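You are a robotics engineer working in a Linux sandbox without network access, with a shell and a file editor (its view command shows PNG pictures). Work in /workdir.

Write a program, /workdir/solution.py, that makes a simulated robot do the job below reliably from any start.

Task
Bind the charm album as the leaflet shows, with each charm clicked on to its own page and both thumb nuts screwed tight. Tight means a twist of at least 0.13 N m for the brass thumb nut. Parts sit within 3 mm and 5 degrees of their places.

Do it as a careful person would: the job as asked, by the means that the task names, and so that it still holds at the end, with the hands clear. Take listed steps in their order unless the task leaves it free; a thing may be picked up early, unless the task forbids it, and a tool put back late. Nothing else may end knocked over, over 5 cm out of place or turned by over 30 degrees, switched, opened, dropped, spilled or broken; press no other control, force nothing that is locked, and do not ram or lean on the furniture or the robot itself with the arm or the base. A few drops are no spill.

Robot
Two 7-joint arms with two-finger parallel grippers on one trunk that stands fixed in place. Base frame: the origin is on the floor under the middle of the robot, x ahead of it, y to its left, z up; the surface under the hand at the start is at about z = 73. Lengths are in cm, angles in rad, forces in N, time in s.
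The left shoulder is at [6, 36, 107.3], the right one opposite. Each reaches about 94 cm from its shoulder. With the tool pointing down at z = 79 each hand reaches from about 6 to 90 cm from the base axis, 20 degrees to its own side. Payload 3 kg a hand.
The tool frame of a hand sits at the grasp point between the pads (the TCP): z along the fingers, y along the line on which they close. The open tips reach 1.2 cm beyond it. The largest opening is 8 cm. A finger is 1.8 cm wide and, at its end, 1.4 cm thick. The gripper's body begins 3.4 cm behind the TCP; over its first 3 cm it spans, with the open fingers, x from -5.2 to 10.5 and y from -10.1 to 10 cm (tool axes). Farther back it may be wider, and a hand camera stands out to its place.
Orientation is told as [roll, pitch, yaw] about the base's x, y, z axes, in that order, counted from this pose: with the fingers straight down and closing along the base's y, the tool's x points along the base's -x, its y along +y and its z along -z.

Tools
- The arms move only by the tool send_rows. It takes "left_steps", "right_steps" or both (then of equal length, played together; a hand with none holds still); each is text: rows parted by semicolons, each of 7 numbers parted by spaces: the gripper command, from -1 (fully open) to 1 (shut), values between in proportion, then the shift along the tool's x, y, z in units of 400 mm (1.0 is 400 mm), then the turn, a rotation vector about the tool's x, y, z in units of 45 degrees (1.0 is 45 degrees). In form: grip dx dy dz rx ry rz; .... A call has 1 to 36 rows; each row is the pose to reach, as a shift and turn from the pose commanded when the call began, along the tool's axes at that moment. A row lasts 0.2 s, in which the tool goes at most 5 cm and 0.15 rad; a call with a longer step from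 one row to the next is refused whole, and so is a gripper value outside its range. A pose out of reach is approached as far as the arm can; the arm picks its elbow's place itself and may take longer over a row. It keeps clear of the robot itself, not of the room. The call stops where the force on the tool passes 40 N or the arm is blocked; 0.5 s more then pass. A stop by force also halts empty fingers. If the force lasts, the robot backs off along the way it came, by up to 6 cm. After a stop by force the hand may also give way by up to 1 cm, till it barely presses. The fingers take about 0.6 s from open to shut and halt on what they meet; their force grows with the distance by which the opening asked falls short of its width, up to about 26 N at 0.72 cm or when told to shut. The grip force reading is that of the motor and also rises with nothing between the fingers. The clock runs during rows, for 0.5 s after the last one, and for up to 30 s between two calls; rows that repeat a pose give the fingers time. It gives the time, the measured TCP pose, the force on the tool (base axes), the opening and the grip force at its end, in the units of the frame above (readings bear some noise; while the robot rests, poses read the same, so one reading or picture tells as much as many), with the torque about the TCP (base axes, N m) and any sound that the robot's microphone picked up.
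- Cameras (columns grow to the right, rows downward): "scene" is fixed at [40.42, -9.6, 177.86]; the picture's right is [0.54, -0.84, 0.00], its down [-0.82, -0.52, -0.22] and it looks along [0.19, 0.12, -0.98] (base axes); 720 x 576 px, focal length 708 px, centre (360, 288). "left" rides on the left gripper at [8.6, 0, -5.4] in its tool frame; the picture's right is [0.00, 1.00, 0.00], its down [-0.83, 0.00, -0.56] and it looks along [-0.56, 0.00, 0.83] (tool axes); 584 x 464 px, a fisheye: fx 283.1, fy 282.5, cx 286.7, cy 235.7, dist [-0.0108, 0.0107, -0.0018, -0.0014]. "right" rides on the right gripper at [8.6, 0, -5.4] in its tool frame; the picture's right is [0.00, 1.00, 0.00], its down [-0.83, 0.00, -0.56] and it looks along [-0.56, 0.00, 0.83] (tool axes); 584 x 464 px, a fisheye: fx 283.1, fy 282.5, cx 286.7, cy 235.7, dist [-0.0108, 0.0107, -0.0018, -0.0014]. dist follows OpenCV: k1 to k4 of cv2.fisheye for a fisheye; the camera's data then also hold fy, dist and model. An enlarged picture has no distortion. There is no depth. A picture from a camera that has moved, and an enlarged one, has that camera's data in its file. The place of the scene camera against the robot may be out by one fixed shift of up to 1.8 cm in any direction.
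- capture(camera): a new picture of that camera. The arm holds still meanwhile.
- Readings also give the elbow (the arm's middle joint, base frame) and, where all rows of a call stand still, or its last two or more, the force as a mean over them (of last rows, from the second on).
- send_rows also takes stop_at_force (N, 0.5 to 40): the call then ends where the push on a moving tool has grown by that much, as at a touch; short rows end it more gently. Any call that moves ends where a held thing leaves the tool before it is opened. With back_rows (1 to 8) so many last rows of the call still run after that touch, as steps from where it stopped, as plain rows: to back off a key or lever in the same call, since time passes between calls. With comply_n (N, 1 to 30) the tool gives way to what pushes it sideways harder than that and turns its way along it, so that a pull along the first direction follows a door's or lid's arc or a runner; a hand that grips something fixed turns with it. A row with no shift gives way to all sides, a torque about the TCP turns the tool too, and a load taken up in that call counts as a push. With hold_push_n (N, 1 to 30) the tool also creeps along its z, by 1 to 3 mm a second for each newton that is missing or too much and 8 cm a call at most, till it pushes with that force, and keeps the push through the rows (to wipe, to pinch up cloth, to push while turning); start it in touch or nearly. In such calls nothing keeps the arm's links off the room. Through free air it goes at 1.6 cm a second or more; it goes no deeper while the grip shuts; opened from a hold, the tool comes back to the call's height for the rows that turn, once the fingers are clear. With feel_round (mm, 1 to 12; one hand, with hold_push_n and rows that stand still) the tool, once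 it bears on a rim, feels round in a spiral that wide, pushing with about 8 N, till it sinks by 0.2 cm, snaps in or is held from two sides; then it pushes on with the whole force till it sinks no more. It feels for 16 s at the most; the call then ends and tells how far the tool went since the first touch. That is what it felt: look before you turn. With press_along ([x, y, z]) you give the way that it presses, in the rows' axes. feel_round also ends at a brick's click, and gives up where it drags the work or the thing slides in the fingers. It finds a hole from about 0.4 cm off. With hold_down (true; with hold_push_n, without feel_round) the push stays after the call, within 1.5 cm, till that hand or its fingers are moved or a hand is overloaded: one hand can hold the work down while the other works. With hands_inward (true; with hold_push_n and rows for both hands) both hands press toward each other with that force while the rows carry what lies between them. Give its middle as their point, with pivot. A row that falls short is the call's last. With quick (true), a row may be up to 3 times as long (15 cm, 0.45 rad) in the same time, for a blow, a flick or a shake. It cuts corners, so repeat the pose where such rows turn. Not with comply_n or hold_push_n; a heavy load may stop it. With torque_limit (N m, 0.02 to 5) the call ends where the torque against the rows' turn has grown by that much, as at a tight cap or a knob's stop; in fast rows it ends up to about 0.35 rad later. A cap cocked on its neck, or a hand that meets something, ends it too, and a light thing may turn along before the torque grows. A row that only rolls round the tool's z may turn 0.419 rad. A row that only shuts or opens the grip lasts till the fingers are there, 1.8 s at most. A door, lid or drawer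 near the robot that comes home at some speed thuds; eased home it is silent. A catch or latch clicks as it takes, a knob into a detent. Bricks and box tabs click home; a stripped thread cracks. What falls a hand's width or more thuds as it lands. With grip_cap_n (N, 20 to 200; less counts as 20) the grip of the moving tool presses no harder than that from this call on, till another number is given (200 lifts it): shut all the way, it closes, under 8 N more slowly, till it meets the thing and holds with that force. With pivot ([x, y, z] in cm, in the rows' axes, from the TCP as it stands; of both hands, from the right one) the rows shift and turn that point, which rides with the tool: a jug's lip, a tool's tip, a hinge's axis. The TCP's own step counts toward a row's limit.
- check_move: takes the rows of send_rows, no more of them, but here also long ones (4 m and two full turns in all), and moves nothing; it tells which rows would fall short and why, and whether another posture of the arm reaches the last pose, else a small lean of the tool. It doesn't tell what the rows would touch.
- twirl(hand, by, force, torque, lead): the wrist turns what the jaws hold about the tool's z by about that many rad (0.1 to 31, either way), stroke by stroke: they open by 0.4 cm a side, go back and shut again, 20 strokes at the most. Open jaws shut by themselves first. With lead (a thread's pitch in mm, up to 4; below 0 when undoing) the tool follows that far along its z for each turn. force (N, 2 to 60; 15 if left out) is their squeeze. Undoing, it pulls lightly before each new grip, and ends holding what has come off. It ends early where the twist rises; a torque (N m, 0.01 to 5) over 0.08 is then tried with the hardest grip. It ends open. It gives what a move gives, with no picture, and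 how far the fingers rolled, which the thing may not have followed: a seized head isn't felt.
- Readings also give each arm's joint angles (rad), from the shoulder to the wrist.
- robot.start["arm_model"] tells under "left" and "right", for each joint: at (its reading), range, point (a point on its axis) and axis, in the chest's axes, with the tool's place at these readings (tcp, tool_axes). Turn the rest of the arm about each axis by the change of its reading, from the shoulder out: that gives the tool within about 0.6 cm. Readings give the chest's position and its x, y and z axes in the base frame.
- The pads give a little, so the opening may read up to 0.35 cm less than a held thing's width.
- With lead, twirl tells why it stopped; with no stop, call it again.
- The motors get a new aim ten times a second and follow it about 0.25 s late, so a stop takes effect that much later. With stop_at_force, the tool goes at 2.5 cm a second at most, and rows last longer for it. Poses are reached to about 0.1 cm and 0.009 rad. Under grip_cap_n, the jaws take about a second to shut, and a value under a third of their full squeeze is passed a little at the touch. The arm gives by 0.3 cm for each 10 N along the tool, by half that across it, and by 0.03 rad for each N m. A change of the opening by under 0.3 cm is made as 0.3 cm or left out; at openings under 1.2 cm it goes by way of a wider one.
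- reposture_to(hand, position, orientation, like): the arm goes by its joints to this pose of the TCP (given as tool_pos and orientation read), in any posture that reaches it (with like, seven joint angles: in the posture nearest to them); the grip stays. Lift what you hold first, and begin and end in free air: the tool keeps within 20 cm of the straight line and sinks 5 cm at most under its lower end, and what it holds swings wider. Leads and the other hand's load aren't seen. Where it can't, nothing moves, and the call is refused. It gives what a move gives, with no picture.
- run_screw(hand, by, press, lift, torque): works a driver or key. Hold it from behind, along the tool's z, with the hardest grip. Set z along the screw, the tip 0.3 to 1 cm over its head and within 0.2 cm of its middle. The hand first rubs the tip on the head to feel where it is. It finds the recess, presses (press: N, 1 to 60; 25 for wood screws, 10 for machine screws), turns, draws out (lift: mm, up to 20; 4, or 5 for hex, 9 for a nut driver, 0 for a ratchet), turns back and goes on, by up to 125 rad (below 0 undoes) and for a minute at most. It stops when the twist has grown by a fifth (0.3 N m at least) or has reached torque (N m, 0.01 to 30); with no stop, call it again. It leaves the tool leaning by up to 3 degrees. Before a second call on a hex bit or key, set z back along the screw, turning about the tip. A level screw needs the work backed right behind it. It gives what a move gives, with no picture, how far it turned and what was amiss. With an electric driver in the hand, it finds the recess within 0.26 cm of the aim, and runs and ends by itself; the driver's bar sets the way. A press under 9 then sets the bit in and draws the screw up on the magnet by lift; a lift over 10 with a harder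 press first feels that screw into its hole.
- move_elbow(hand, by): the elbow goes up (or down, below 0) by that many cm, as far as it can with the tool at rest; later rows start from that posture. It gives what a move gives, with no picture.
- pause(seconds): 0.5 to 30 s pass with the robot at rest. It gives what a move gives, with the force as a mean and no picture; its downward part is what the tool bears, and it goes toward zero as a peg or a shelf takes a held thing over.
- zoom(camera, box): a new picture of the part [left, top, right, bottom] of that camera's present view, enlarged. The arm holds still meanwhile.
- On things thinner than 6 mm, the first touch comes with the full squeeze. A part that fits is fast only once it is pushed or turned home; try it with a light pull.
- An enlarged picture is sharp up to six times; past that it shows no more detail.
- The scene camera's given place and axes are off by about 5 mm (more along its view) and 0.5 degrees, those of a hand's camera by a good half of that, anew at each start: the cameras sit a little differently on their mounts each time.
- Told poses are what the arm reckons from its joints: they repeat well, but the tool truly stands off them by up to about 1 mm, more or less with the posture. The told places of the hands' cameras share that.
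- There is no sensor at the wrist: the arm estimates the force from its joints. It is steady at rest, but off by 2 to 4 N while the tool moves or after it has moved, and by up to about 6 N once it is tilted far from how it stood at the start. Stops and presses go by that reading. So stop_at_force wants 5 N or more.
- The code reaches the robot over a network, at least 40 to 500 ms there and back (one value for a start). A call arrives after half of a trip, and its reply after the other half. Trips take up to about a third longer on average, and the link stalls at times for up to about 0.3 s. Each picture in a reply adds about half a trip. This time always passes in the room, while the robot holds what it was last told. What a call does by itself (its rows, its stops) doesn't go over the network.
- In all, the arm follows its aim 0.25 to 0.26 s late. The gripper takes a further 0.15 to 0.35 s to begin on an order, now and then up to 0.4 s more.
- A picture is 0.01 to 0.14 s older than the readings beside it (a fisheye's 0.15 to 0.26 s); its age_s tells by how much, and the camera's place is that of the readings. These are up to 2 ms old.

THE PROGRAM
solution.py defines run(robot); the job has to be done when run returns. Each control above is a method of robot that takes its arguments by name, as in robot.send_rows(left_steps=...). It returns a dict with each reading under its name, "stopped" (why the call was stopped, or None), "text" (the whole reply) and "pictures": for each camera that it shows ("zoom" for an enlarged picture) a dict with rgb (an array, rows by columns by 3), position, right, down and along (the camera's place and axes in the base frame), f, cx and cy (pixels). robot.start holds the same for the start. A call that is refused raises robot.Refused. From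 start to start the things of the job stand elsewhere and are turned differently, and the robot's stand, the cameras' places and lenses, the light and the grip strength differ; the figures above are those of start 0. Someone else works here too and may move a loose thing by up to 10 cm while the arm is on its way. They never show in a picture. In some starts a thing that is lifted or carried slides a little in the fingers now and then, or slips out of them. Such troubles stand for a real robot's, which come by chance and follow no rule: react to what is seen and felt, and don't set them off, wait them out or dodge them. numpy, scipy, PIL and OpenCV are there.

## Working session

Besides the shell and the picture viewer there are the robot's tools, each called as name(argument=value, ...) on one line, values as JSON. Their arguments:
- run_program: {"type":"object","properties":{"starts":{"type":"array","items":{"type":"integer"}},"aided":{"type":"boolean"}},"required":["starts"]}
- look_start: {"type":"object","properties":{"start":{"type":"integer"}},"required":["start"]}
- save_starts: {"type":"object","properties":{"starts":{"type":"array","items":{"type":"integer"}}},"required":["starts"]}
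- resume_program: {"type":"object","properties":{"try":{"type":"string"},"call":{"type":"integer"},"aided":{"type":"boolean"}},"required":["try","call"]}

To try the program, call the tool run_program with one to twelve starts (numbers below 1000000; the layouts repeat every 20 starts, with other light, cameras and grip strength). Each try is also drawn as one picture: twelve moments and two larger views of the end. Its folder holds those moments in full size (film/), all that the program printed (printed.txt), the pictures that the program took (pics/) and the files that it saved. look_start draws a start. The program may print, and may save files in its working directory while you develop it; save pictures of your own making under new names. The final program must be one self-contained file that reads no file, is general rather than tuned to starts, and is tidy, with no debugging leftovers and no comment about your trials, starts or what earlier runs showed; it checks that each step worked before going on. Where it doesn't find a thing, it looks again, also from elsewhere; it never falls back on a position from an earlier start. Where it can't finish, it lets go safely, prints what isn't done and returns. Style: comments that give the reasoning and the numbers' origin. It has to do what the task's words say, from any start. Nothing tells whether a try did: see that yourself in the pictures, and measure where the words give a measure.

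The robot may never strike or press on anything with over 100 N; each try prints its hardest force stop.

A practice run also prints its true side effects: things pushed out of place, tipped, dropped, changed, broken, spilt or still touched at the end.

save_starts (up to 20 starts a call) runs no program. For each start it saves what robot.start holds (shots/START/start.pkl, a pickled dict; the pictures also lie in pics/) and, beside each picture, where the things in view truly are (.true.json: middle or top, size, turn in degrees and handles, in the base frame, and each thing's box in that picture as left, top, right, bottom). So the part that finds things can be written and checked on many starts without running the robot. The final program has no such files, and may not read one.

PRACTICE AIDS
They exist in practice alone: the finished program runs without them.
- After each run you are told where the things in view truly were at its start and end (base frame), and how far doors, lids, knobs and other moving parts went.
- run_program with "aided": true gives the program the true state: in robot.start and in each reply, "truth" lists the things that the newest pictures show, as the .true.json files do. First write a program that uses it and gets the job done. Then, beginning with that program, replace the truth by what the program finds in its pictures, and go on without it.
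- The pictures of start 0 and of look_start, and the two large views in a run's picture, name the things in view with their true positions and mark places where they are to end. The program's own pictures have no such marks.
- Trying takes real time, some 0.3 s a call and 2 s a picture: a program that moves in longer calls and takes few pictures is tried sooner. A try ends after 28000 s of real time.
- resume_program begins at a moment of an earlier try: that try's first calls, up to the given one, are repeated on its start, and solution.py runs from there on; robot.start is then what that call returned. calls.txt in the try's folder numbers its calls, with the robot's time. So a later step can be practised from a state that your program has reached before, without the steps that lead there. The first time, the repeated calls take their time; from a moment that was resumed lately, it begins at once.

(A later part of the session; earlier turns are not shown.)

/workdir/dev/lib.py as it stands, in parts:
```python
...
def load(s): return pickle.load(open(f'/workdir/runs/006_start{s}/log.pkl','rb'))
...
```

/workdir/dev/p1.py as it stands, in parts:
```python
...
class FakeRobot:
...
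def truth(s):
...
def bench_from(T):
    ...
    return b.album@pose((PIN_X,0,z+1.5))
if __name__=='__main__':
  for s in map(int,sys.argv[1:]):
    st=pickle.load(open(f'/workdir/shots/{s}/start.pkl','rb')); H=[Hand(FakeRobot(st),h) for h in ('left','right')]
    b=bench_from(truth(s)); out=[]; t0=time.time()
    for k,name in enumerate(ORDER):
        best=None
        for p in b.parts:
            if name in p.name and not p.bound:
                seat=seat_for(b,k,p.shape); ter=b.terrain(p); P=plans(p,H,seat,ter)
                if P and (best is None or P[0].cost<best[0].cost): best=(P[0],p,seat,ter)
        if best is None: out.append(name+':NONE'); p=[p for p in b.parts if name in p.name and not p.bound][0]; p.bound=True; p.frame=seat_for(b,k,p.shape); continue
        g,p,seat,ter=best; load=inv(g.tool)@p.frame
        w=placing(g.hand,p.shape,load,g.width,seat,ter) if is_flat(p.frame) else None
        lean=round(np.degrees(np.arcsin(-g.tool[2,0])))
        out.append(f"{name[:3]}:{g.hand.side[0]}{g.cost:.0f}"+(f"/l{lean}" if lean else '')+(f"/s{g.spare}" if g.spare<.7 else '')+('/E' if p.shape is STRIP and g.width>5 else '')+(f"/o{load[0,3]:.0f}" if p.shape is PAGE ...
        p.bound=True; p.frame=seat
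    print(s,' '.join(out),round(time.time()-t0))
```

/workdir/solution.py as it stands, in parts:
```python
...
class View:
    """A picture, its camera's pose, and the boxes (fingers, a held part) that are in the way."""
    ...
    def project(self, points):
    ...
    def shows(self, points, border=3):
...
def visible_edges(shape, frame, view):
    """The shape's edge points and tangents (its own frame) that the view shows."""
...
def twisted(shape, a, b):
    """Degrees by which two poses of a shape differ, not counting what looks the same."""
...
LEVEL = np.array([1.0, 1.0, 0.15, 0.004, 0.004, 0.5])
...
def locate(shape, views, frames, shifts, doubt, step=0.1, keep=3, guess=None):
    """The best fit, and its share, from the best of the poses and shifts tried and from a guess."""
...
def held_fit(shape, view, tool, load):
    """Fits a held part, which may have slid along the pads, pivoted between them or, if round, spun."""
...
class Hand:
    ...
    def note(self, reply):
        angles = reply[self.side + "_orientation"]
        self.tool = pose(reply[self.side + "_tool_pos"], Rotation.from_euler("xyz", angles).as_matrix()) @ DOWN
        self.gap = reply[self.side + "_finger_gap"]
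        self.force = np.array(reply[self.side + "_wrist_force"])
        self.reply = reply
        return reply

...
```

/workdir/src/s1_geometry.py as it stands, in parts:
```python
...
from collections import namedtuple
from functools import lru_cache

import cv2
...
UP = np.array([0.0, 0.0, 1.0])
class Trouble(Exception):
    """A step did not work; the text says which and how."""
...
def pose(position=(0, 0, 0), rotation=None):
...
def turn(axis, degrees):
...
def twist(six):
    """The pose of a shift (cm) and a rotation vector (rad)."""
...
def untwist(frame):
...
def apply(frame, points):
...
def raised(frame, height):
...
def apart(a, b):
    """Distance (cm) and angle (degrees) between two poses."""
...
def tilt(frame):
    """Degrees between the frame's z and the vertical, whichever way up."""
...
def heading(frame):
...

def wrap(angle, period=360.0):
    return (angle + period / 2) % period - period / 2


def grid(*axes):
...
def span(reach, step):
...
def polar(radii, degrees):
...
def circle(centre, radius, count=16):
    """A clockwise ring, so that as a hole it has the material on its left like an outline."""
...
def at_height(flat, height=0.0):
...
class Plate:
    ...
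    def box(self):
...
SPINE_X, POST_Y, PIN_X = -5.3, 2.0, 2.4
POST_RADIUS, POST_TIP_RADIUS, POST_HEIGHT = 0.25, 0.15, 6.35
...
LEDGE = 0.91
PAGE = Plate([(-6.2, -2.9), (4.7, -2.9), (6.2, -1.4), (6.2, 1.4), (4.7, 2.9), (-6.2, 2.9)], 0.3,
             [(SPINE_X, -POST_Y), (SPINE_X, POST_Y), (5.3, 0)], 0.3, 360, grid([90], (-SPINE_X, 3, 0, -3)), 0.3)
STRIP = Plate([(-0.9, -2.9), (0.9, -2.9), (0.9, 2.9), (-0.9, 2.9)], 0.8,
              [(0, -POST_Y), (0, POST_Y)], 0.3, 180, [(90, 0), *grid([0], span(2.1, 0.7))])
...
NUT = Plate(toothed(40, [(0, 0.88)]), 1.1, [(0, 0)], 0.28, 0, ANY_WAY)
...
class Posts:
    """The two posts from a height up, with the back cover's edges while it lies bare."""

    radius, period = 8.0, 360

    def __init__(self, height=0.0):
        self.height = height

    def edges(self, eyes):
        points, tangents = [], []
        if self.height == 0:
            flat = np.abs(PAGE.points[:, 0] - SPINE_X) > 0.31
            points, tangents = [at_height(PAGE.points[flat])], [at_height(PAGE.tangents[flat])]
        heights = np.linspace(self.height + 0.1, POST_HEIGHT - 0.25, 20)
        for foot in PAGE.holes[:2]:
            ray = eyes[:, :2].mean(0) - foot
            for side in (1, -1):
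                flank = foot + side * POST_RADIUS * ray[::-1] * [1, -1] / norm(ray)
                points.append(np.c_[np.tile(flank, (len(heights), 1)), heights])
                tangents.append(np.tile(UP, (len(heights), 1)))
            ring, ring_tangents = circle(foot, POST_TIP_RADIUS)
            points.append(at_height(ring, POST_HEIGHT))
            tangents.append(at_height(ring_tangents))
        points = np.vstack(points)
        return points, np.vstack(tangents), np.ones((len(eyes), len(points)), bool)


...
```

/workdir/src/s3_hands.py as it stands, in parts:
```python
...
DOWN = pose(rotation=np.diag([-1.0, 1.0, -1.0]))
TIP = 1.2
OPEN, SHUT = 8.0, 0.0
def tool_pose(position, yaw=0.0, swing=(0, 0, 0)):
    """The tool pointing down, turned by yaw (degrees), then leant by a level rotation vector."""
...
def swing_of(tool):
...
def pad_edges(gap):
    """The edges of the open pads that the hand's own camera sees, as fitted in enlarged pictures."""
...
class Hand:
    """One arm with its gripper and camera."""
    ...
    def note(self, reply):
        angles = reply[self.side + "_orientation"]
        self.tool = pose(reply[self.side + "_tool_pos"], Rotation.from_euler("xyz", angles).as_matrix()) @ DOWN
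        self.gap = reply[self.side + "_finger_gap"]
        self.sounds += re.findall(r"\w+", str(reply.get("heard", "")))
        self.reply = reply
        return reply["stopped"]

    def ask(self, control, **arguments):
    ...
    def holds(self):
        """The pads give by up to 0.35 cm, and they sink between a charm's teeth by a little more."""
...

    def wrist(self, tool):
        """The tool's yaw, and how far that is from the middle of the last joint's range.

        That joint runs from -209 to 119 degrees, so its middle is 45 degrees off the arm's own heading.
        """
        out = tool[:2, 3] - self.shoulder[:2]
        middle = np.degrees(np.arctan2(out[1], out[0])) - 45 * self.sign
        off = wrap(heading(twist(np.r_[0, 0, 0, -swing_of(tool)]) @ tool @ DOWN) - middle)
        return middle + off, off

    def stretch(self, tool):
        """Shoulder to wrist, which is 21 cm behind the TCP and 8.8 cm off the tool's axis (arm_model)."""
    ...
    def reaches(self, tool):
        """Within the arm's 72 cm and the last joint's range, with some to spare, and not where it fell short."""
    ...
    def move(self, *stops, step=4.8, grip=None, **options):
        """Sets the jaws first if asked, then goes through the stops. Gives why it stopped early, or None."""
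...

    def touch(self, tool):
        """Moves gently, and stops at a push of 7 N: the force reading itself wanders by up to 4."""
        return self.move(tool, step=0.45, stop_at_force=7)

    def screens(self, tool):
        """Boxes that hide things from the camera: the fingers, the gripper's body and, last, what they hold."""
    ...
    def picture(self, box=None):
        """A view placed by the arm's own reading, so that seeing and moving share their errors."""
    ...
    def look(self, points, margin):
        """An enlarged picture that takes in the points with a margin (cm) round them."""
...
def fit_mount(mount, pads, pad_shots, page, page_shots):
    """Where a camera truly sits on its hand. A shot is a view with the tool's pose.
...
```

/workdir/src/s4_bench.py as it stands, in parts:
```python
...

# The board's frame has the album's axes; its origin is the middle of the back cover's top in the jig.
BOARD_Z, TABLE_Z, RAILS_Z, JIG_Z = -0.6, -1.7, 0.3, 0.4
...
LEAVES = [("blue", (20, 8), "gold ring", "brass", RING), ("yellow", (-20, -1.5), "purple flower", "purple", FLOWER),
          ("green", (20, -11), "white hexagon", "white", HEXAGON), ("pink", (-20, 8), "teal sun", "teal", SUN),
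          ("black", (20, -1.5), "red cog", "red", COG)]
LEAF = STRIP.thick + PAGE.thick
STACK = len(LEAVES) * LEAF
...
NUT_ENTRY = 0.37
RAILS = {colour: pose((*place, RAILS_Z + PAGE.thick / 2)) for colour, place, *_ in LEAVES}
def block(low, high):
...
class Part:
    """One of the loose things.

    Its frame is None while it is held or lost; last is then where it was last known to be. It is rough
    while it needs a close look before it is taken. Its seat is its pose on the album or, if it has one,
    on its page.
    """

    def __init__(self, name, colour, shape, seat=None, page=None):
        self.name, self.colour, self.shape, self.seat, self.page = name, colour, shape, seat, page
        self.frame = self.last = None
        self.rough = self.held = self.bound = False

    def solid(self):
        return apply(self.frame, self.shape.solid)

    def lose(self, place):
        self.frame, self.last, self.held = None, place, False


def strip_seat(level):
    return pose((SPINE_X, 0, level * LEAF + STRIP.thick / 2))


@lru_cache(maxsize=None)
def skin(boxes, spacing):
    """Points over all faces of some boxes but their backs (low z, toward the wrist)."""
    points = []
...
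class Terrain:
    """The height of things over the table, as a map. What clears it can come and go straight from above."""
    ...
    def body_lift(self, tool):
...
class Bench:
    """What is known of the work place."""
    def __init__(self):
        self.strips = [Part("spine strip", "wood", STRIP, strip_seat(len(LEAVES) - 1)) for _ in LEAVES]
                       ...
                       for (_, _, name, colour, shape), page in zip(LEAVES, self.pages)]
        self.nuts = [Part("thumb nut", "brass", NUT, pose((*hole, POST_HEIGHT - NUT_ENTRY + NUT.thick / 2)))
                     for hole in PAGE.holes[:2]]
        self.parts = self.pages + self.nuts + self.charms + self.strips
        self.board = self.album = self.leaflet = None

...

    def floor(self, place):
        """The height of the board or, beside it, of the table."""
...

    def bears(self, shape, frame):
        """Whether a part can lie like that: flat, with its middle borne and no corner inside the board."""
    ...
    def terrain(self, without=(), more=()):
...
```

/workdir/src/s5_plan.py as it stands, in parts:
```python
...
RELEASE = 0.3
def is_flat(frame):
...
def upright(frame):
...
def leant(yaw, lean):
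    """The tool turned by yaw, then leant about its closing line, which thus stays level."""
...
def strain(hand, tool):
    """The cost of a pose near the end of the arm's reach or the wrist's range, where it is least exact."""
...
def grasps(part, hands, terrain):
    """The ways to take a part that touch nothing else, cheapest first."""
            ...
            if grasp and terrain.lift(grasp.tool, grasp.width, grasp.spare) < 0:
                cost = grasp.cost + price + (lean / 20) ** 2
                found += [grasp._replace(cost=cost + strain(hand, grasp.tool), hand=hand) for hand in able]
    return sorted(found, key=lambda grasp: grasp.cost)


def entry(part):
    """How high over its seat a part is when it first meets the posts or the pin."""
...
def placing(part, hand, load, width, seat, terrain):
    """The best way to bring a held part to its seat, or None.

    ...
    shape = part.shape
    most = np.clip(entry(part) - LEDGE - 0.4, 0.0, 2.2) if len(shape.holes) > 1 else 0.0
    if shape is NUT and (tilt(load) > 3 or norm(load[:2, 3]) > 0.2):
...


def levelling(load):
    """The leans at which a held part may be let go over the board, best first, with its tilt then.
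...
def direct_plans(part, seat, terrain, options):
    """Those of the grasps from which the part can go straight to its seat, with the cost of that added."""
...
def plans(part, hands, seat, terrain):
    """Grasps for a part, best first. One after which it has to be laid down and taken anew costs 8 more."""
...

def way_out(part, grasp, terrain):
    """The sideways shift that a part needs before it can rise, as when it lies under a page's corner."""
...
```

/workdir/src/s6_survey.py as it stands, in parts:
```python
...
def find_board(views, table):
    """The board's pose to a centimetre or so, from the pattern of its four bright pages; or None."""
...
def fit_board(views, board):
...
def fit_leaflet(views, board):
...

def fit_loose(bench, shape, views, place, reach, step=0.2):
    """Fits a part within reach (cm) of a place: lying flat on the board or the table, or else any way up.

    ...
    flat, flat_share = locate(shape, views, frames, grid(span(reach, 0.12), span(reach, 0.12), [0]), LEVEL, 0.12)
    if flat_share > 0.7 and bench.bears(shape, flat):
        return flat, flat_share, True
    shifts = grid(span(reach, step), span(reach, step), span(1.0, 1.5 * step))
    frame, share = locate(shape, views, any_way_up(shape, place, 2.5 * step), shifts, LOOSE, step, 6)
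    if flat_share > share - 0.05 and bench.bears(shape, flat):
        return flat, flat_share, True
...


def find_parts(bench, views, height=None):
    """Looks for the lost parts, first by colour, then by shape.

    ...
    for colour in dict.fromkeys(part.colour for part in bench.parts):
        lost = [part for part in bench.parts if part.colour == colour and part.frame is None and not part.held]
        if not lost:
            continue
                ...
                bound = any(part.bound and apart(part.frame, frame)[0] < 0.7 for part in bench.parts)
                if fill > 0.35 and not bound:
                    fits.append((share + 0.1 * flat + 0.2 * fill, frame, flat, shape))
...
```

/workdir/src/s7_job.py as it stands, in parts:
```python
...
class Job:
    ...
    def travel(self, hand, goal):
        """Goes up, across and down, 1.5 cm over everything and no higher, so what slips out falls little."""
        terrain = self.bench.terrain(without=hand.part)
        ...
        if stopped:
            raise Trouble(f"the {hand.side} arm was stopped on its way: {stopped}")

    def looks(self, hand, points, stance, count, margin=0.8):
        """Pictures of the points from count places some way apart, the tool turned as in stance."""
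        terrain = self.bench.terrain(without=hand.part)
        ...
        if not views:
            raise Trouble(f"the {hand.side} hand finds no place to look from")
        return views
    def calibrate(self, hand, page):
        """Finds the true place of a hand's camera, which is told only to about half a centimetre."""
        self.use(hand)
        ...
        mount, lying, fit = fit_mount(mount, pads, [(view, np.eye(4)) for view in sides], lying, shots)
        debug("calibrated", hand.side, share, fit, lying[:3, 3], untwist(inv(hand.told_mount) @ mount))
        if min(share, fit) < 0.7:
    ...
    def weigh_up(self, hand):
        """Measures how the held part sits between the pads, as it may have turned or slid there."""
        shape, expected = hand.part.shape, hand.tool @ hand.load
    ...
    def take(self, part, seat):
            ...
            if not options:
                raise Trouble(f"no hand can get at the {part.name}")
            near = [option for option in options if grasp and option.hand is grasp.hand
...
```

```bash
cd /workdir/dev && python3 - <<'E'
s=open('p1.py').read()
s=s[:s.index("ORDER=")]
s+='''
if __name__=='__main__':
  for s in map(int,sys.argv[1:]):
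    st=pickle.load(open(f'/workdir/shots/{s}/start.pkl','rb')); H=[Hand(FakeRobot(st),h) for h in ('left','right')]
    b=bench_from(truth(s)); out=[]; t0=time.time()
    full=apply(b.album,block((-6.2,-2.9,0),(6.2,2.9,STACK+.1)))
    shut=[p.name for p in b.strips+b.charms+b.nuts if p.frame is not None and apart(p.frame,b.album)[0]<16 and not grasps(p,H,b.terrain([p],[full]))]
    order=[x for lv in range(5) for x in ((b.strips,lv),([b.pages[lv]],lv),([b.charms[lv]],lv))]+[([n],0) for n in b.nuts]
    for group,lv in order:
        best=None
        group=[p for p in group if not p.bound and p.frame is not None]
        if not group: continue
        for p in group:
            if p.shape is STRIP: p.seat=strip_seat(lv)
            seat=b.seat(p); ter=b.terrain([p]); P=plans(p,H,seat,ter)
            if P:
                c=P[0].cost+min(12,apart(p.frame,b.album)[0])
                if best is None or c<best[0]: best=(c,P[0],p,seat,ter)
        name=p.name.split()[0]
        if best is None: out.append(name+':NONE'); p.bound=True; p.frame=seat; continue
        _,g,p,seat,ter=best
        w=placing(p,g.hand,g.load,g.width,seat,ter)
        lean=round(np.degrees(np.arcsin(-g.tool[2,0])))
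        out.append(f"{name[:3]}:{g.hand.side[0]}{g.cost:.0f}"+(f"/l{lean}" if lean else '')+(f"/s{g.spare}" if g.spare<.7 else '')+('/SIDE' if p.shape is STRIP and g.width<5 else '')+(f"/h{w[2]:.1f}" if w and w[2]>0 else '')+('' if w else '/REST'))
        p.bound=True; p.frame=seat
    print(s,' '.join(out),round(time.time()-t0),'SHUT',shut,flush=True)
'''
open('p1.py','w').write(s)
E
(python3 p1.py 0 1 2 3 4 5 6 7 8 9 > /tmp/a.txt 2>&1 &) ; python3 p1.py 10 11 12 13 14 15 16 17 18 19 > /tmp/b.txt 2>&1; sleep 8; cat /tmp/a.txt /tmp/b.txt
```

```text
0 spi:r5/h2.0 blu:r4/h1.8 gol:l2 spi:l4/h0.9 yel:l2/h0.7 pur:r2 spi:l3 gre:l2/h0.5 whi:l2 spi:l3 pin:l1/h0.5 tea:r8/l-40 spi:l8/l-30 bla:r29/REST red:r2 thu:r2 2 SHUT ['spine strip']
1 spi:r5/h2.0 blu:r4/h1.8 gol:l2 spi:l4/h0.9 yel:r2/h0.7 pur:r2 spi:l3 gre:l2/h0.5 whi:l2 spi:r6/SIDE pin:l1/h0.5 tea:l2 spi:l9/SIDE/h0.4 bla:r29/REST red:r2 thu:r2 3 SHUT ['spine strip']
2 spi:r5/h2.0 blu:r4/h1.8 gol:l14/l20/REST spi:r4/h0.9 yel:r3/l10/h0.5 pur:r14/l-20/REST spi:l7/l20 gre:r2/h0.5 whi:r2 spi:l9/l10/SIDE pin:l6/l20/h0.5 tea:r2 spine:NONE bla:r29/REST red:r4/l10 thu:r2 2 SHUT ['spine strip']
3 spi:l5/h2.0 blu:r30/REST gol:l3 spi:l4/h0.9 yel:l2/h0.7 pur:r2 spi:l3 gre:l2/h0.5 whi:l3 spi:l5/l10 pin:l1/h0.5 tea:l4 spine:NONE bla:r29/REST red:NONE thu:l2 3 SHUT ['spine strip', 'red cog']
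4 spi:r8/s0.2/h2.0 blu:r4/h1.8 gol:r2 spi:r4/h0.9 yel:l2/h0.7 pur:r2 spi:l3 gre:r2/h0.5 whi:l4/l10 spi:r2 pin:l1/h0.5 tea:l4/l10 spi:l2 bla:r29/REST red:r10/l-40 thu:r14/l-20/REST 3 SHUT []
5 spi:l5/h2.0 blu:r5/h1.3 gol:r2 spi:l4/h0.9 yel:l2/h0.7 pur:r2 spi:l3 gre:l2/h0.5 whi:r3/l10 spi:r3 pin:l1/h0.5 tea:l2 spi:l3/l10 bla:r29/REST red:l2 thu:l2 2 SHUT ['white hexagon']
6 spi:r5/h2.0 blu:r4/h1.8 gol:l3 spi:l4/h0.9 yel:l3/h0.2 pur:r2 spi:l3 gre:l2/h0.5 whi:r2 spi:l6/SIDE pin:l1/h0.5 tea:l2 spi:l6/l-20 bla:r29/REST red:r2 thu:r11/l10/REST 2 SHUT ['spine strip', 'gold ring']
7 spi:r5/h2.0 blu:r4/h1.8 gol:l2 spi:r4/h0.9 yel:l2/h0.7 pur:r2 spi:l3 gre:l2/h0.5 whi:l2 spi:l4/h0.5 pin:l1/h0.5 tea:l2 spi:l6/l-10/SIDE bla:r29/REST red:r2 thu:r11/l10/REST 2 SHUT []
8 spi:l5/h2.0 blu:r4/h1.8 gol:l2 spi:l4/h0.9 yel:l2/h0.7 pur:r2 spi:l3 gre:l2/h0.5 whi:l2 spi:l2 pin:l1/h0.5 tea:r2 spi:r2 bla:r29/REST red:r3/l-10 thu:l2 2 SHUT ['red cog']
9 spi:r7/l10/s0.4/h1.8 blu:r4/h1.8 gol:l4/l10 spi:l4/h0.9 yel:l2/h0.7 pur:r2 spi:l3 gre:l2/h0.5 whi:l2 spi:l2 pin:l1/h0.5 tea:l2 spi:l5/h0.4 bla:r29/REST red:r2 thu:l2 2 SHUT []
10 spi:l6/h2.0 blu:r4/h1.8 gol:l3 spi:l4/h0.9 yel:l2/h0.7 pur:r2 spi:l3 gre:l2/h0.5 whi:l2 spi:l2 pin:l1/h0.5 tea:l2 spi:l7/l-20 bla:r29/REST red:r2 thu:l2 2 SHUT ['spine strip']
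11 spi:r5/h2.0 blu:r4/h1.8 gol:l2 spi:l4/h0.9 yel:l2/h0.7 pur:r2 spi:l3 gre:l2/h0.5 whi:l2 spi:l3/l10 pin:l1/h0.5 teal:NONE spi:l6/SIDE bla:r29/REST red:r2 thu:r2 2 SHUT []
12 spi:l5/h2.0 blu:r4/h1.8 gol:l2 spi:l4/h0.9 yel:r2/h0.7 pur:r2 spi:l3 gre:r2/h0.5 whi:l2 spi:l3 pin:l1/h0.5 tea:l2 spi:l5/l-20 bla:r29/REST red:r5/l-10 thu:l2 3 SHUT []
13 spi:l5/h2.0 blu:r4/h1.8 gol:r2 spi:l4/h0.9 yel:l2/h0.7 pur:r2 spi:r6/SIDE gre:r2/h0.5 white:NONE spi:r8/SIDE/h0.6 pin:l1/h0.5 tea:r2 spine:NONE bla:r29/REST red:r2 thu:l2 3 SHUT []
14 spi:r5/h2.0 blu:r4/h1.8 gol:l3 spi:l4/h0.9 yel:l3/l-10/h0.3 pur:r2 spi:l11/SIDE/h0.2 gre:r2/h0.5 whi:r2 spi:l12/SIDE/h0.3 pin:l3/h0.1 tea:l3 spine:NONE bla:r29/REST red:r2 thu:r3 3 SHUT []
15 spi:r5/h2.0 blu:r4/h1.8 gol:r2 spi:l5/l10/h0.7 yel:l2/h0.7 pur:r2 spi:r6/l-10/SIDE/h0.4 gre:r2/h0.5 whi:l3 spi:r6/SIDE pin:l1/h0.5 tea:l6/l30 spi:r10/SIDE/h0.3 bla:r29/REST red:r2 thu:l2 4 SHUT []
16 spi:r5/h2.0 blu:r4/h1.8 gol:l4/l10 spi:l4/h0.9 yel:l3/h0.2 pur:r3 spi:l3 gre:r2/h0.5 whi:l3 spi:l6/SIDE pin:l3/h0.1 tea:l3 spi:r9/SIDE/h0.5 bla:r29/REST red:r5/l-10 thu:r2 3 SHUT []
17 spi:l5/h2.0 blu:r4/h1.8 gol:l2 spi:l4/h0.9 yel:l2/h0.7 pur:r2 spi:l3 gre:l2/h0.5 whi:r3/l-10 spi:r3/l10 pin:l1/h0.5 tea:l2 spi:l6/SIDE/h0.6 bla:r29/REST red:r2 thu:r11/l-10/REST 3 SHUT ['white hexagon']
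18 spi:r6/l-10/h1.8 blu:r4/h1.8 gol:r2 spi:l4/h0.9 yel:l2/h0.7 pur:r2 spi:l3 gre:r2/h0.5 whi:l2 spi:l2 pin:l3/h0.1 tea:l2 spi:l5/SIDE bla:l29/REST red:r3/l10 thu:r11/l-10/REST 2 SHUT []
19 spi:l5/h2.0 blu:r4/h1.8 gol:l2 spi:l4/h0.9 yel:l3/l10/h0.4 pur:r2 spi:l3 gre:l2/h0.5 whi:l2 spi:l5/s0.4 pin:l1/h0.5 tea:l2 spi:l9/SIDE/h0.3 bla:r29/REST red:r3/l10 thu:r13/l-10/REST 3 SHUT []
```

```bash
cd /workdir/dev && cat > p2.py <<'E'
from p1 import *
for s in map(int,sys.argv[1:]):
    b=bench_from(truth(s)); print(s,'board',b.board[:2,3])
    for p in b.strips+b.charms+b.nuts:
        if p.frame is not None: print('   ',p.name,apply(inv(b.board),p.frame[:3,3]).round(2),round(heading(inv(b.board)@p.frame)),p.tilt)
E
python3 p2.py 2 3 11 13 14; ls ../shots/3/pics
```

```text
2 board [ 71. -18.]
    spine strip [-38.   -2.9  -0.2] -36 0
    spine strip [-5.   8.5 -0.2] 13 0
    spine strip [-35.3  12.4  -0.2] 176 0
    spine strip [-15.8 -17.   -0.2] -91 0
    spine strip [ -6.9 -16.8  -0.2] -58 0
    gold ring [-41.1  -8.4  -0.6] -90 90
    purple flower [ 22.4 -18.5  -0.5] -180 90
    white hexagon [-35.3 -15.9  -0.2] -99 0
    teal sun [-30.8 -11.6  -0.2] 173 0
    red cog [26.3 13.2 -0.2] -24 0
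    thumb nut [  7.2  -12.1   -0.05] 104 0
3 board [71.  2.]
    spine strip [-34.9 -16.9  -0.2] -52 0
    spine strip [-5.6 10.2 -0.2] 54 0
    spine strip [-11.1 -18.5  -0.6] 118 22
    spine strip [-30.6  -8.4  -0.2] -9 0
    spine strip [ -8.8 -10.7  -0.2] -175 0
    gold ring [-35.2  -6.4  -0.2] 56 0
    purple flower [ 32.9 -10.6  -0.2] 46 0
    white hexagon [-28.9  10.7  -0.2] -140 0
    teal sun [-11.7   8.1  -0.2] -20 0
    red cog [ 0.9 10.  -0.2] -177 0
    thumb nut [-15.8  -12.8   -0.05] 58 0
11 board [66.  2.]
    spine strip [-39.3   9.8  -0.2] 123 0
    spine strip [-38.8  -9.5  -0.2] 82 0
    spine strip [-8.4  9.1 -0.2] 156 0
    spine strip [-10.7  -5.6  -0.2] -18 0
    spine strip [ 1.2 -9.8 -0.2] 117 0
    gold ring [-26.5   4.5  -0.2] 120 0
    purple flower [ 12.2 -16.2  -0.2] 145 0
    white hexagon [-29.5 -12.   -0.2] 151 0
    teal sun [-20.  -18.   -0.5] -56 47
    red cog [35.5  4.3 -0.2] 167 0
    thumb nut [ 22.   -16.9   -0.05] -34 0
13 board [ 61. -18.]
    spine strip [-32.4  14.2  -0.5] 67 29
    spine strip [ -5.  -14.5  -0.2] -159 0
    spine strip [-39.   -8.1  -0.2] -167 0
    spine strip [-3.8  9.7 -0.2] -169 0
    spine strip [  0.6 -17.9  -0.3] 147 20
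    gold ring [-10.5  -1.5  -0.2] 30 0
    purple flower [29.6  6.8 -0.2] -18 0
    white hexagon [-32.4 -18.6  -0.6] 0 90
    teal sun [-7.2 -8.  -0.2] 178 0
    red cog [ 4.1 -9.7 -0.2] 157 0
    thumb nut [-12.4 -19.7  -1.2] 0 180
14 board [66. -8.]
    spine strip [-40.7   6.1  -0.5] 32 24
    spine strip [-40.9 -10.6  -0.5] -38 20
    spine strip [ -5.4 -16.2  -0.2] -173 0
    spine strip [-9.2 -3.5 -0.2] -179 0
    spine strip [ 13.4 -18.   -0.4] -122 27
    gold ring [-33.1   8.4  -0.2] 64 0
    purple flower [29.4  7.  -0.2] 162 0
    white hexagon [-10.8 -16.3  -0.2] 177 0
    teal sun [-27.3   2.9  -0.2] -66 0
    red cog [38.4  7.  -0.2] -120 0
    thumb nut [ 6.7  11.5  -0.05] 129 0
000_left.json
000_left.png
000_left.true.json
000_right.json
000_right.png
000_right.true.json
000_scene.json
000_scene.png
000_scene.true.json
```

```bash
cd /workdir && cp src/s7_job.py dev/s7_old.txt && python3 - <<'E'
import re
def sub(path,a,b):
    s=open(path).read(); assert s.count(a)==1,(path,a,s.count(a)); open(path,'w').write(s.replace(a,b))
g='src/s1_geometry.py'
sub(g,'''def wrap(angle''','''def levelled(frame, height):
    return pose((*frame[:2, 3], height)) @ turn("z", heading(frame))


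def wrap(angle''')
sub(g,'''    """The two posts from a height up, with the back cover's edges while it lies bare."""

    radius, period = 8.0, 360

    def __init__(self, height=0.0):
        self.height = height
''','''    """The posts at those feet from a height up, with the back cover's edges while it lies bare."""

    period = 360

    def __init__(self, feet, height):
        self.feet, self.height = feet, height
''')
sub(g,"for foot in PAGE.holes[:2]:\n            ray","for foot in self.feet:\n            ray")
h='src/s3_hands.py'
sub(h,'''        self.gap = reply[self.side + "_finger_gap"]
''','''        self.gap = reply[self.side + "_finger_gap"]
        self.roll = self.sign * (np.degrees(reply[self.side + "_joint angles"][6]) + 45)
''')
sub(h,'''        off = wrap(heading(twist(np.r_[0, 0, 0, -swing_of(tool)]) @ tool @ DOWN) - middle)
''','''        near = self.roll if tool is self.tool else 0.0
        off = near + wrap(heading(twist(np.r_[0, 0, 0, -swing_of(tool)]) @ tool @ DOWN) - middle - near)
''')
sub(h,'''    def touch(self, tool):
        """Moves gently, and stops at a push of 7 N: the force reading itself wanders by up to 4."""
        return self.move(tool, step=0.45, stop_at_force=7)
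''','''    def touch(self, *stops, step=0.3):
        """Moves gently, and stops at a push of 7 N: the force reading itself wanders by up to 4."""
        return self.move(*stops, step=step, stop_at_force=7)
''')
b='src/s4_bench.py'
sub(b,'''    on its page.
    """

    def __init__(self, name, colour, shape, seat=None, page=None):
        self.name, self.colour, self.shape, self.seat, self.page = name, colour, shape, seat, page
        self.frame = self.last = None
        self.rough = self.held = self.bound = False
''','''    on its page. Failed lists the tool's poses at which it could not be taken.
    """

    def __init__(self, name, colour, shape, seat, page=None):
        self.name, self.colour, self.shape, self.seat, self.page = name, colour, shape, seat, page
        self.frame = self.last = None
        self.rough = self.held = self.bound = False
        self.failed = []
''')
sub(b,'''    return pose((SPINE_X, 0, level * LEAF + STRIP.thick / 2))
''','''    return pose((SPINE_X, 0, level * LEAF + STRIP.thick / 2))


def nut_seat(foot):
    return pose((*foot, POST_HEIGHT - NUT_ENTRY + NUT.thick / 2))
''')
sub(b,'''        self.nuts = [Part("thumb nut", "brass", NUT, pose((*hole, POST_HEIGHT - NUT_ENTRY + NUT.thick / 2)))
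                     for hole in PAGE.holes[:2]]
''','''        self.nuts = [Part("thumb nut", "brass", NUT, nut_seat(foot)) for foot in PAGE.holes[:2]]
''')
sub(b,'''    def floor(self, place):''','''    def loose(self):
        return [part for part in self.parts if part.frame is not None and not part.bound]

    def floor(self, place):''')
p='src/s5_plan.py'
sub(p,'''    most = np.clip(entry(part) - LEDGE - 0.4, 0.0, 2.2) if len(shape.holes) > 1 else 0.0''','''    most = np.clip(entry(part) - LEDGE - 0.4, 0.65, 2.2) if len(shape.holes) > 1 else 0.0''')
sub(p,'''                cost = grasp.cost + price + (lean / 20) ** 2
''','''                again = sum(np.less(apart(grasp.tool, tool), (1.5, 25)).all() for tool in part.failed)
                cost = grasp.cost + price + (lean / 20) ** 2 + 4 * again
''')
s=open(p).read(); i=s.index('def way_out')
open(p,'w').write(s[:i]+'''def way_out(part, grasp, bench):
    """The sideways shift that a part needs before it can rise, as when it lies under a page's corner."""
    terrain = bench.terrain(without=[part])
    roofs = Terrain(bench.board, [page.solid() for page in bench.loose() if page.shape is PAGE and page is not part])
    top = at_height(part.solid()[:, :2], part.solid()[:, 2].max())
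    for shift in at_height(np.vstack([(0, 0)] + [polar(far, np.arange(0, 360, 30)) for far in (0.4, 0.8, 1.3, 2)])):
        if roofs.sunk(top + shift, roofs.tight) < 0 and terrain.lift(pose(shift) @ grasp.tool, grasp.width) < 0:
            return shift
    return np.zeros(3)


def resting_places(part, hand, bench):
    """Where the hand can lay its part on the board with room for the fingers all round, nearest first.

    Each is the tool's pose on letting go, and the part's pose once it has fallen flat.
    """
    terrain, shape = bench.terrain(), part.shape
    places = apply(bench.board, grid(span(36, 2), np.arange(-14, 8, 1.5), [BOARD_Z]))
    room = grid(*[np.linspace(-half, half, int(4 * half)) for half in shape.box()[:2] + 2.2], [0.1 - shape.thick / 2])
    lean = next((lean for lean, _ in levelling(hand.load)), 0)
    options = []
    for yaw in range(0, 360, 30):
        held = leant(yaw, lean) @ hand.load
        fallen = turn("z", heading(held))
        # The part's lowest corner comes to 0.1 cm over the board.
        height = 0.1 - (shape.solid @ held[2, :3]).min()
        around = places[:, None] + UP * shape.thick / 2 + apply(fallen, room)
        for place in places[terrain.sunk(around, terrain.tight) < 0]:
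            tool = pose(place + UP * height - held[:3, 3]) @ leant(yaw, lean)
            cost = norm(place - hand.tool[:3, 3]) / 20 + norm(place - bench.board[:3, 3]) / 10 + strain(hand, tool)
            options.append((cost + apart(tool, hand.tool)[1] / 90, tool, pose(place + UP * shape.thick / 2) @ fallen))
    for _, tool, frame in sorted(options, key=lambda option: option[0]):
        lift = terrain.lift(tool, hand.width, RELEASE) + 0.1
        if lift < 0.9 and hand.reaches(tool) and bench.bears(shape, frame):
            yield raised(tool, max(0.0, lift)), frame
''')
v='src/s6_survey.py'
sub(v,'''        lost = [part for part in bench.parts if part.colour == colour and part.frame is None and not part.held]
''','''        lost = sorted((part for part in bench.parts if part.colour == colour and part.frame is None and not part.held),
                      key=lambda part: part.last is None)
''')
sub(v,'''    if flat_share > 0.7 and bench.bears(shape, flat):
        return flat, flat_share, True
''','''    borne = bench.bears(shape, flat)
    flat = levelled(flat, bench.floor(flat[:3, 3]) + shape.thick / 2)
    if borne and flat_share > 0.7:
        return flat, flat_share, True
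''')
sub(v,'''    if flat_share > share - 0.05 and bench.bears(shape, flat):''','''    if borne and flat_share > share - 0.05:''')
sub(v,"if fill > 0.35 and not bound:","if fill > (0.35 if tilt(frame) < 60 else 0.15) and not bound:")
sub(v,'''def find_parts(''','''def fit_seated(part, seat, views):
    """Fits a part on or over its seat. Gives its pose and the share of its edge that fits.

    A strip or a page may hang on the posts, a page then with its far end down.
    """
    shape = part.shape
    frames = [seat @ turn("z", yaw) for yaw in (span(2, 1) if shape is PAGE else [0])]
    if len(shape.holes) > 1:
        holes = pose((shape.holes[0, 0], 0, 0))
        frames += [raised(seat, height) @ holes @ turn("y", droop) @ inv(holes)
                   for height in np.arange(0.2, entry(part) + 0.3, 0.2)
                   for droop in (np.arange(0, min(7 * height, 20) + 1, 1.5) if shape is PAGE else [0])]
    return locate(shape, views, frames, grid(span(0.3, 0.1), span(0.3, 0.1), [0]),
                  np.array([0.15, 0.15, 0.15, 0.03, 0.03, 0.2]), guess=seat)


def find_parts(''')
E
cat > src/s7_arms.py <<'E'


# --------------------------------------------------------------------------- moving and looking

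class Arms:
    """The two hands over the bench. One works at a time; the other waits at its own side."""

    def __init__(self, robot):
        self.hands = [Hand(robot, "left"), Hand(robot, "right")]
        self.bench = Bench()

    def nearest(self, tool):
        """The hand for that pose: the one at work while it reaches, else the nearer."""
        return min(self.hands, key=lambda hand: (not hand.reaches(tool), hand.stretch(tool) - 10 * hand.is_out()))

    def clearance(self, hand, tool, terrain):
        gaps = hand.gap, hand.gap if hand.part else hand.opening
        lift = terrain.lift(tool, min(gaps), abs(gaps[1] - gaps[0]) / 2)
        if hand.part:
            lift = max(lift, terrain.sunk(apply(tool @ hand.load, hand.part.shape.solid), terrain.wide))
        return -lift

    def rise(self, hand, **options):
        """Goes straight up till the hand and its load are clear of everything."""
        height = 1.6 - self.clearance(hand, hand.tool, self.bench.terrain())
        if height > 0 or options:
            hand.move(raised(hand.tool, max(height, 0.0)), step=1.5, **options)

    def travel(self, hand, goal):
        """Goes up, across and down, 1.5 cm over everything and no higher, so what slips out falls little."""
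        for other in self.hands:
            if other is not hand and goal is not hand.home and other.is_out():
                self.travel(other, other.home)
        terrain = self.bench.terrain()
        stops = [hand.tool] + hand.way([goal], 3.5, 0.135)
        fine = [hand.tool] + hand.way(stops[1:], 0.9, 0.04)
        needs = np.array([tool[2, 3] + max(0.0, 1.5 - self.clearance(hand, tool, terrain)) for tool in fine])
        reach = len(fine) // (len(stops) - 1) + 1
        for i, at in enumerate(np.linspace(0, len(fine) - 1, len(stops)).round().astype(int)):
            near = slice(max(0, at - reach), at + reach + 1)
            low = [need for need, tool in zip(needs[near], fine[near]) if need > tool[2, 3]]
            stops[i] = raised(stops[i], max(low + [stops[i][2, 3]]) - stops[i][2, 3])
        # The arm cuts corners, so it dwells at the top of a climb and of a descent.
        first = [stops[0]] * 2 if stops[0][2, 3] > hand.tool[2, 3] + 0.1 else []
        last = [stops[-1], goal] if stops[-1][2, 3] > goal[2, 3] + 0.1 else []
        stopped = hand.move(*first, *stops[1:], *last)
        hand.check_grip()
        if stopped:
            raise Trouble(f"the {hand.side} arm was stopped on its way: {stopped}")
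        if np.greater(apart(hand.tool, goal), (0.7, 3)).any():
            hand.beyond.append(goal)
            raise Trouble(f"the {hand.side} arm fell short of its goal")

    def looks(self, hand, points, stance, count, margin=0.8):
        """Pictures of the points from count places some way apart, the tool turned as in stance."""
        terrain = self.bench.terrain()
        middle = (points.max(0) + points.min(0)) / 2
        options = []
        for offset in grid(span(10, 2), span(10, 2), (11, 14, 18, 24)):
            tool = pose(middle + offset - stance[:3, :3] @ hand.mount[:3, 3], stance[:3, :3])
            camera = tool @ hand.mount
            if -offset @ camera[:3, 2] > 0.67 * norm(offset) and hand.reaches(tool):
                # Some 20 degrees off the vertical a picture shows heights and still pins the place well.
                slant = np.degrees(np.arctan2(norm(offset[:2]), offset[2]))
                aside = np.degrees(np.arccos(-offset @ camera[:3, 2] / norm(offset)))
                hidden = 1 - View(hand.lens, camera, hand.screens(tool)).shows(points, 20).mean()
                options.append((20 * hidden + abs(slant - 20) / 10 + aside / 30 + offset[2] / 4, tool))
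        views, used = [], []
        for _ in range(count):
            options.sort(key=lambda option: option[0] + norm((option[1] - hand.tool)[:3, 3]) / 20)
            tool = next((tool for _, tool in options if all(norm((tool - other)[:2, 3]) > 5 for other in used)
                         and self.clearance(hand, tool, terrain) > 1.5), None)
            if tool is None:
                break
            used.append(tool)
            self.travel(hand, tool)
            views.append(hand.look(points, margin))
        if not views:
            raise Trouble(f"the {hand.side} hand finds no place to look from")
        return views

    def overview(self, x, y, hand=None):
        """A picture some 40 cm square round that place on the board, from 38 cm up; with its hand and pose."""
        tool = tool_pose(apply(self.bench.board, (x, y - 4, 32.3)), heading(self.bench.board) + 90)
        hand = hand or self.nearest(tool)
        self.travel(hand, tool)
        # This part of the fisheye's picture lies between straight down and the fingers.
        return hand.picture([147, 0, 427, 280]), hand, hand.tool

    # ----- the first survey

    def calibrate(self, hand, page):
        """Finds the true place of a hand's camera, which is told only to about half a centimetre."""
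        shots = []
        for offset in ((0, 0, 11), (-6, 5, 11), (-6, -5, 14)):
            self.travel(hand, tool_pose(page.frame[:3, 3] + offset))
            shots.append((hand.look(page.solid(), 1.8), hand.tool))
        pads = pad_edges(hand.gap)
        sides = [View(hand.look(apply(hand.tool, (0, side * 4.6, 0.2)), 2.0).picture, hand.mount) for side in (1, -1)]
        shift, share = locate(pads, sides, [pose(p) for p in grid(*[span(1.2, 0.4)] * 3)],
                              grid(*[span(0.25, 0.05)] * 3), np.array([1, 1, 1, 0.01, 0.01, 0.01]), 0.05, 4)
        mount = inv(shift) @ hand.mount
        for view, tool in shots:
            view.camera = tool @ mount
        frames = [raised(page.frame, z) @ turn("z", yaw) for z, yaw in grid(span(0.8, 0.4), span(3, 1))]
        lying, _ = locate(PAGE, [view for view, _ in shots], frames, grid(span(1.8, 0.1), span(1.8, 0.1), [0]),
                          LEVEL * (1, 1, 5, 1, 1, 1))
        mount, lying, fit = fit_mount(mount, pads, [(view, np.eye(4)) for view in sides],
                                      levelled(lying, lying[2, 3]), shots)
        debug("calibrated", hand.side, share, fit, lying[:3, 3], untwist(inv(hand.mount) @ mount))
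        if min(share, fit) < 0.7:
            return False
        hand.mount, page.frame = mount, lying
        return True

    def set_board(self, board):
        self.bench.board = self.bench.album = board
        for page in self.bench.pages:
            page.frame = board @ RAILS[page.colour]

    def spot_board(self):
        """Finds the board roughly in both fisheyes' whole pictures, taken from well over the leaflet's top."""
        for ahead in (54, 44, 64):
            for hand in self.hands:
                hand.move(tool_pose((ahead, 24 * hand.sign, TABLE_HEIGHT + 37)), step=3.5)
            board = find_board([hand.picture() for hand in self.hands], TABLE_HEIGHT)
            if board is not None:
                return board
        raise Trouble("the board with the pages can't be found")

    def survey(self):
        """Calibrates both cameras, and finds the board, the leaflet and the loose parts."""
        bench = self.bench
        self.set_board(self.spot_board())
        shots, heights = [], []
        for hand in self.hands:
            shots += [self.overview(-x * hand.sign, -2, hand) for x in (11, 33)]
            # A black page's edges hardly show against their own shadow, so it is no good for this.
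            near = sorted((page for page in bench.pages if page.colour != "black"),
                          key=lambda page: norm(page.frame[:3, 3] - hand.shoulder))[:2]
            page = next((page for page in near * 2 if self.calibrate(hand, page)), None)
            if page is None:
                raise Trouble(f"the {hand.side} camera can't be calibrated")
            heights.append(page.frame[2, 3] - RAILS[page.colour][2, 3])
        for view, hand, tool in shots:
            view.camera = tool @ hand.mount
        views = [view for view, _, _ in shots]
        board = fit_board(views, levelled(bench.board, np.mean(heights)))
        if board is None:
            views += [self.overview(x, -6)[0] for x in (22, 0, -22)]
            board = fit_board(views, levelled(bench.board, np.mean(heights)))
        if board is None:
            raise Trouble("the board's edges can't be made out")
        self.set_board(levelled(board, np.mean(heights)))
        bench.leaflet = fit_leaflet(views, bench.board)
        debug("board", bench.board[:3, 3], heading(bench.board), bench.leaflet is not None)
        find_parts(bench, views)
        if any(part.frame is None for part in bench.parts):
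            find_parts(bench, [self.overview(x, 2)[0] for x in (38, 20, 0, -20, -38)])

    # ----- single parts

    def inspect(self, part):
        """Takes a close look at a part that may lie askew. Says whether it is there."""
        place, stance = part.frame[:3, 3], turn("z", heading(self.bench.board) + 90) @ DOWN
        hand = self.nearest(pose(place + 8 * UP) @ stance)
        views = self.looks(hand, part.solid(), stance, 2, margin=2.2)
        frame, share, flat = fit_loose(self.bench, part.shape, views, place, 1.8, close=True)
        debug("inspected", part.name, share, flat, view=views, shape=part.shape, frame=frame)
        if share < 0.55:
            part.lose(place)
            return False
        part.frame, part.rough = upright(frame), False
        return True

    def seek(self, part):
        """Looks for a lost part: round its last place, then all over; on the board, the pages and the album."""
        rounds = [[(x, y) for x in xs] for xs, y in (((-33, -11, 11, 33), -2), ((42, 22, 0, -22, -42), -7),
                                                     ((-27, -5, 5, 27), 3))]
        if part.last is not None:
            x, y, _ = apply(inv(self.bench.board), part.last)
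            rounds.insert(0, [(x + aside, np.clip(y, -7, 3)) for aside in (-7, 7)])
        for places in rounds:
            views = [self.overview(*place)[0] for place in places]
            debug("seek", part.name, view=views)
            for height in (None, RAILS_Z + 0.7, self.bench.stack() + 0.6):
                find_parts(self.bench, views, height)
                if part.frame is not None and self.inspect(part):
                    return
        raise Trouble(f"the {part.name} can't be found")

    def sight(self, hand, part):
        """Measures a part anew from where the hand is, since someone may have moved it."""
        view, shape = hand.look(part.solid(), 1.2), part.shape
        frames = [part.frame @ turn("z", yaw) for yaw in span(4, 1 if shape is PAGE else 4)]
        doubt = LEVEL * (1, 1, 0.4, 1, 1, 1) if is_flat(part.frame) else np.repeat([0.15, 0.1], 3)
        frame, share = locate(shape, [view], frames, grid(span(0.6, 0.1), span(0.6, 0.1), [0]), doubt, guess=part.frame)
        debug("sight", part.name, share, (frame - part.frame)[:3, 3], view=view, shape=shape, frame=frame)
        if share < 0.5:
            part.lose(part.frame[:3, 3])
            raise Trouble(f"the {part.name} is no longer where it was")
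        part.frame = frame

    def weigh_up(self, hand):
        """Measures how the held part sits between the pads, as it may have turned or slid there."""
        shape = hand.part.shape
        view = hand.look(apply(hand.tool @ hand.load, shape.solid), 1.0)
        view.screens.pop()
        load, share = held_fit(shape, view, hand.tool, hand.load)
        debug("held", hand.part.name, share, load[:3, 3], change(hand.load, load), hand.gap, tool=hand.tool, load=hand.load, view=view, shape=shape, frame=hand.tool @ load)
        if share > 0.5:
            hand.load = load
        return share > 0.5

    def find_seat(self, hand, stance):
        """Measures what the held part goes on to: the back cover has play in its jig, and a page on the posts."""
        bench, page = self.bench, hand.part.page
        album = levelled(bench.album, bench.board[2, 3])
        if page:
            shape, expected, doubt = PAGE, levelled(page.frame, (album @ page.seat)[2, 3]), LEVEL * (1, 1, 1, 4, 4, 1)
            points = apply(expected, PAGE.solid[PAGE.solid[:, 0] > -2])
        else:
            feet = [foot for foot in PAGE.holes[:2]
                    if not any(nut.bound and np.allclose(nut.seat[:2, 3], foot) for nut in bench.nuts)]
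            shape, expected = Posts(feet, bench.stack()), album
            doubt = LEVEL * (1, 1, 1, 1, 1, 1 if len(feet) > 1 else 0.01)
            heights = np.linspace(max(bench.stack(), 2.5), POST_HEIGHT, 5)
            points = apply(album, np.vstack([at_height(feet, height) for height in heights]))
        views = self.looks(hand, points, stance, 2)
        spine = pose((SPINE_X, 0, 0))
        frames = [expected @ spine @ turn("z", yaw) @ inv(spine) for yaw in span(3, 1.5)]
        frame, share = locate(shape, views, frames, grid(span(0.5, 0.05), span(0.5, 0.05), span(0.15, 0.05)),
                              doubt, 0.05, guess=expected)
        debug("seat", share, change(expected @ spine, frame @ spine), view=views, shape=shape, frame=frame)
        if share < 0.45:
            raise Trouble(f"the place for the {hand.part.name} can't be made out")
        if page:
            page.frame = frame
        else:
            bench.album = frame
E
cat > src/s8_job.py <<'E'


# --------------------------------------------------------------------------- the job

# Six ways round, each followed by its opposite, so that the loose back cover is not walked to one side.
AROUND = at_height(polar(1, (0, 180, 60, 240, 120, 300)))
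# The posts' pitch as measured, in cm, and the twist for the nuts: a third over the 0.13 N m asked.
PITCH, TWIST = 0.075, 0.175


class Job(Arms):
    """Takes the parts one by one and binds them."""

    # ----- taking and laying down

    def plan(self, part):
        return plans(part, self.hands, self.bench.seat(part), self.bench.terrain(without=[part]))

    def choose(self, parts):
        """Of parts that are alike: the one in hand or mislaid, else an easy one, and near the album first."""
        def cost(part):
            if part.held or part.last is not None and part.frame is None:
                return -100.0
            if part.frame is None:
                return 200.0
            ease = next((grasp.cost for grasp in self.plan(part)), 100.0)
            return ease + min(12.0, apart(part.frame, self.bench.album)[0]) - 30 * (part.last is not None)

        loose = [part for part in parts if not part.bound]
        return loose[0] if len(loose) == 1 else min(loose, key=cost)

    def approach(self, part):
        """Brings a hand over a part, checks that it lies as thought, and gives the grasp for it."""
        for _ in range(4):
            options = self.plan(part) or self.make_room(part)
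            grasp, planned = options[0], part.frame
            grasp.hand.opening = min(OPEN, grasp.width + 2 * grasp.spare)
            self.travel(grasp.hand, raised(grasp.tool, 3.5))
            self.sight(grasp.hand, part)
            if np.less(apart(planned, part.frame), (0.4, 6)).all():
                return grasp._replace(tool=part.frame @ inv(planned) @ grasp.tool)
        raise Trouble(f"the {part.name} can't be measured well enough")

    def take(self, part):
        """Picks a part up, and gives the hand that holds it."""
        if part.frame is None or part.rough and not self.inspect(part):
            self.seek(part)
        grasp = self.approach(part)
        hand, aside = grasp.hand, pose(way_out(part, grasp, self.bench))
        debug("grasp", part.name, hand.side, grasp.cost, grasp.width, grasp.spare, hand.wrist(grasp.tool), tilt(grasp.tool), grasp.load[:3, 3], aside[:3, 3])
        hand.move(raised(grasp.tool, 1.3), step=1.2)
        hand.touch(grasp.tool, step=0.45)
        if hand.tool[2, 3] > grasp.tool[2, 3] + 0.25:
            part.failed.append(grasp.tool)
            for other in self.bench.loose():
                other.rough |= norm((other.frame - part.frame)[:2, 3]) < other.shape.radius + part.shape.radius + 2
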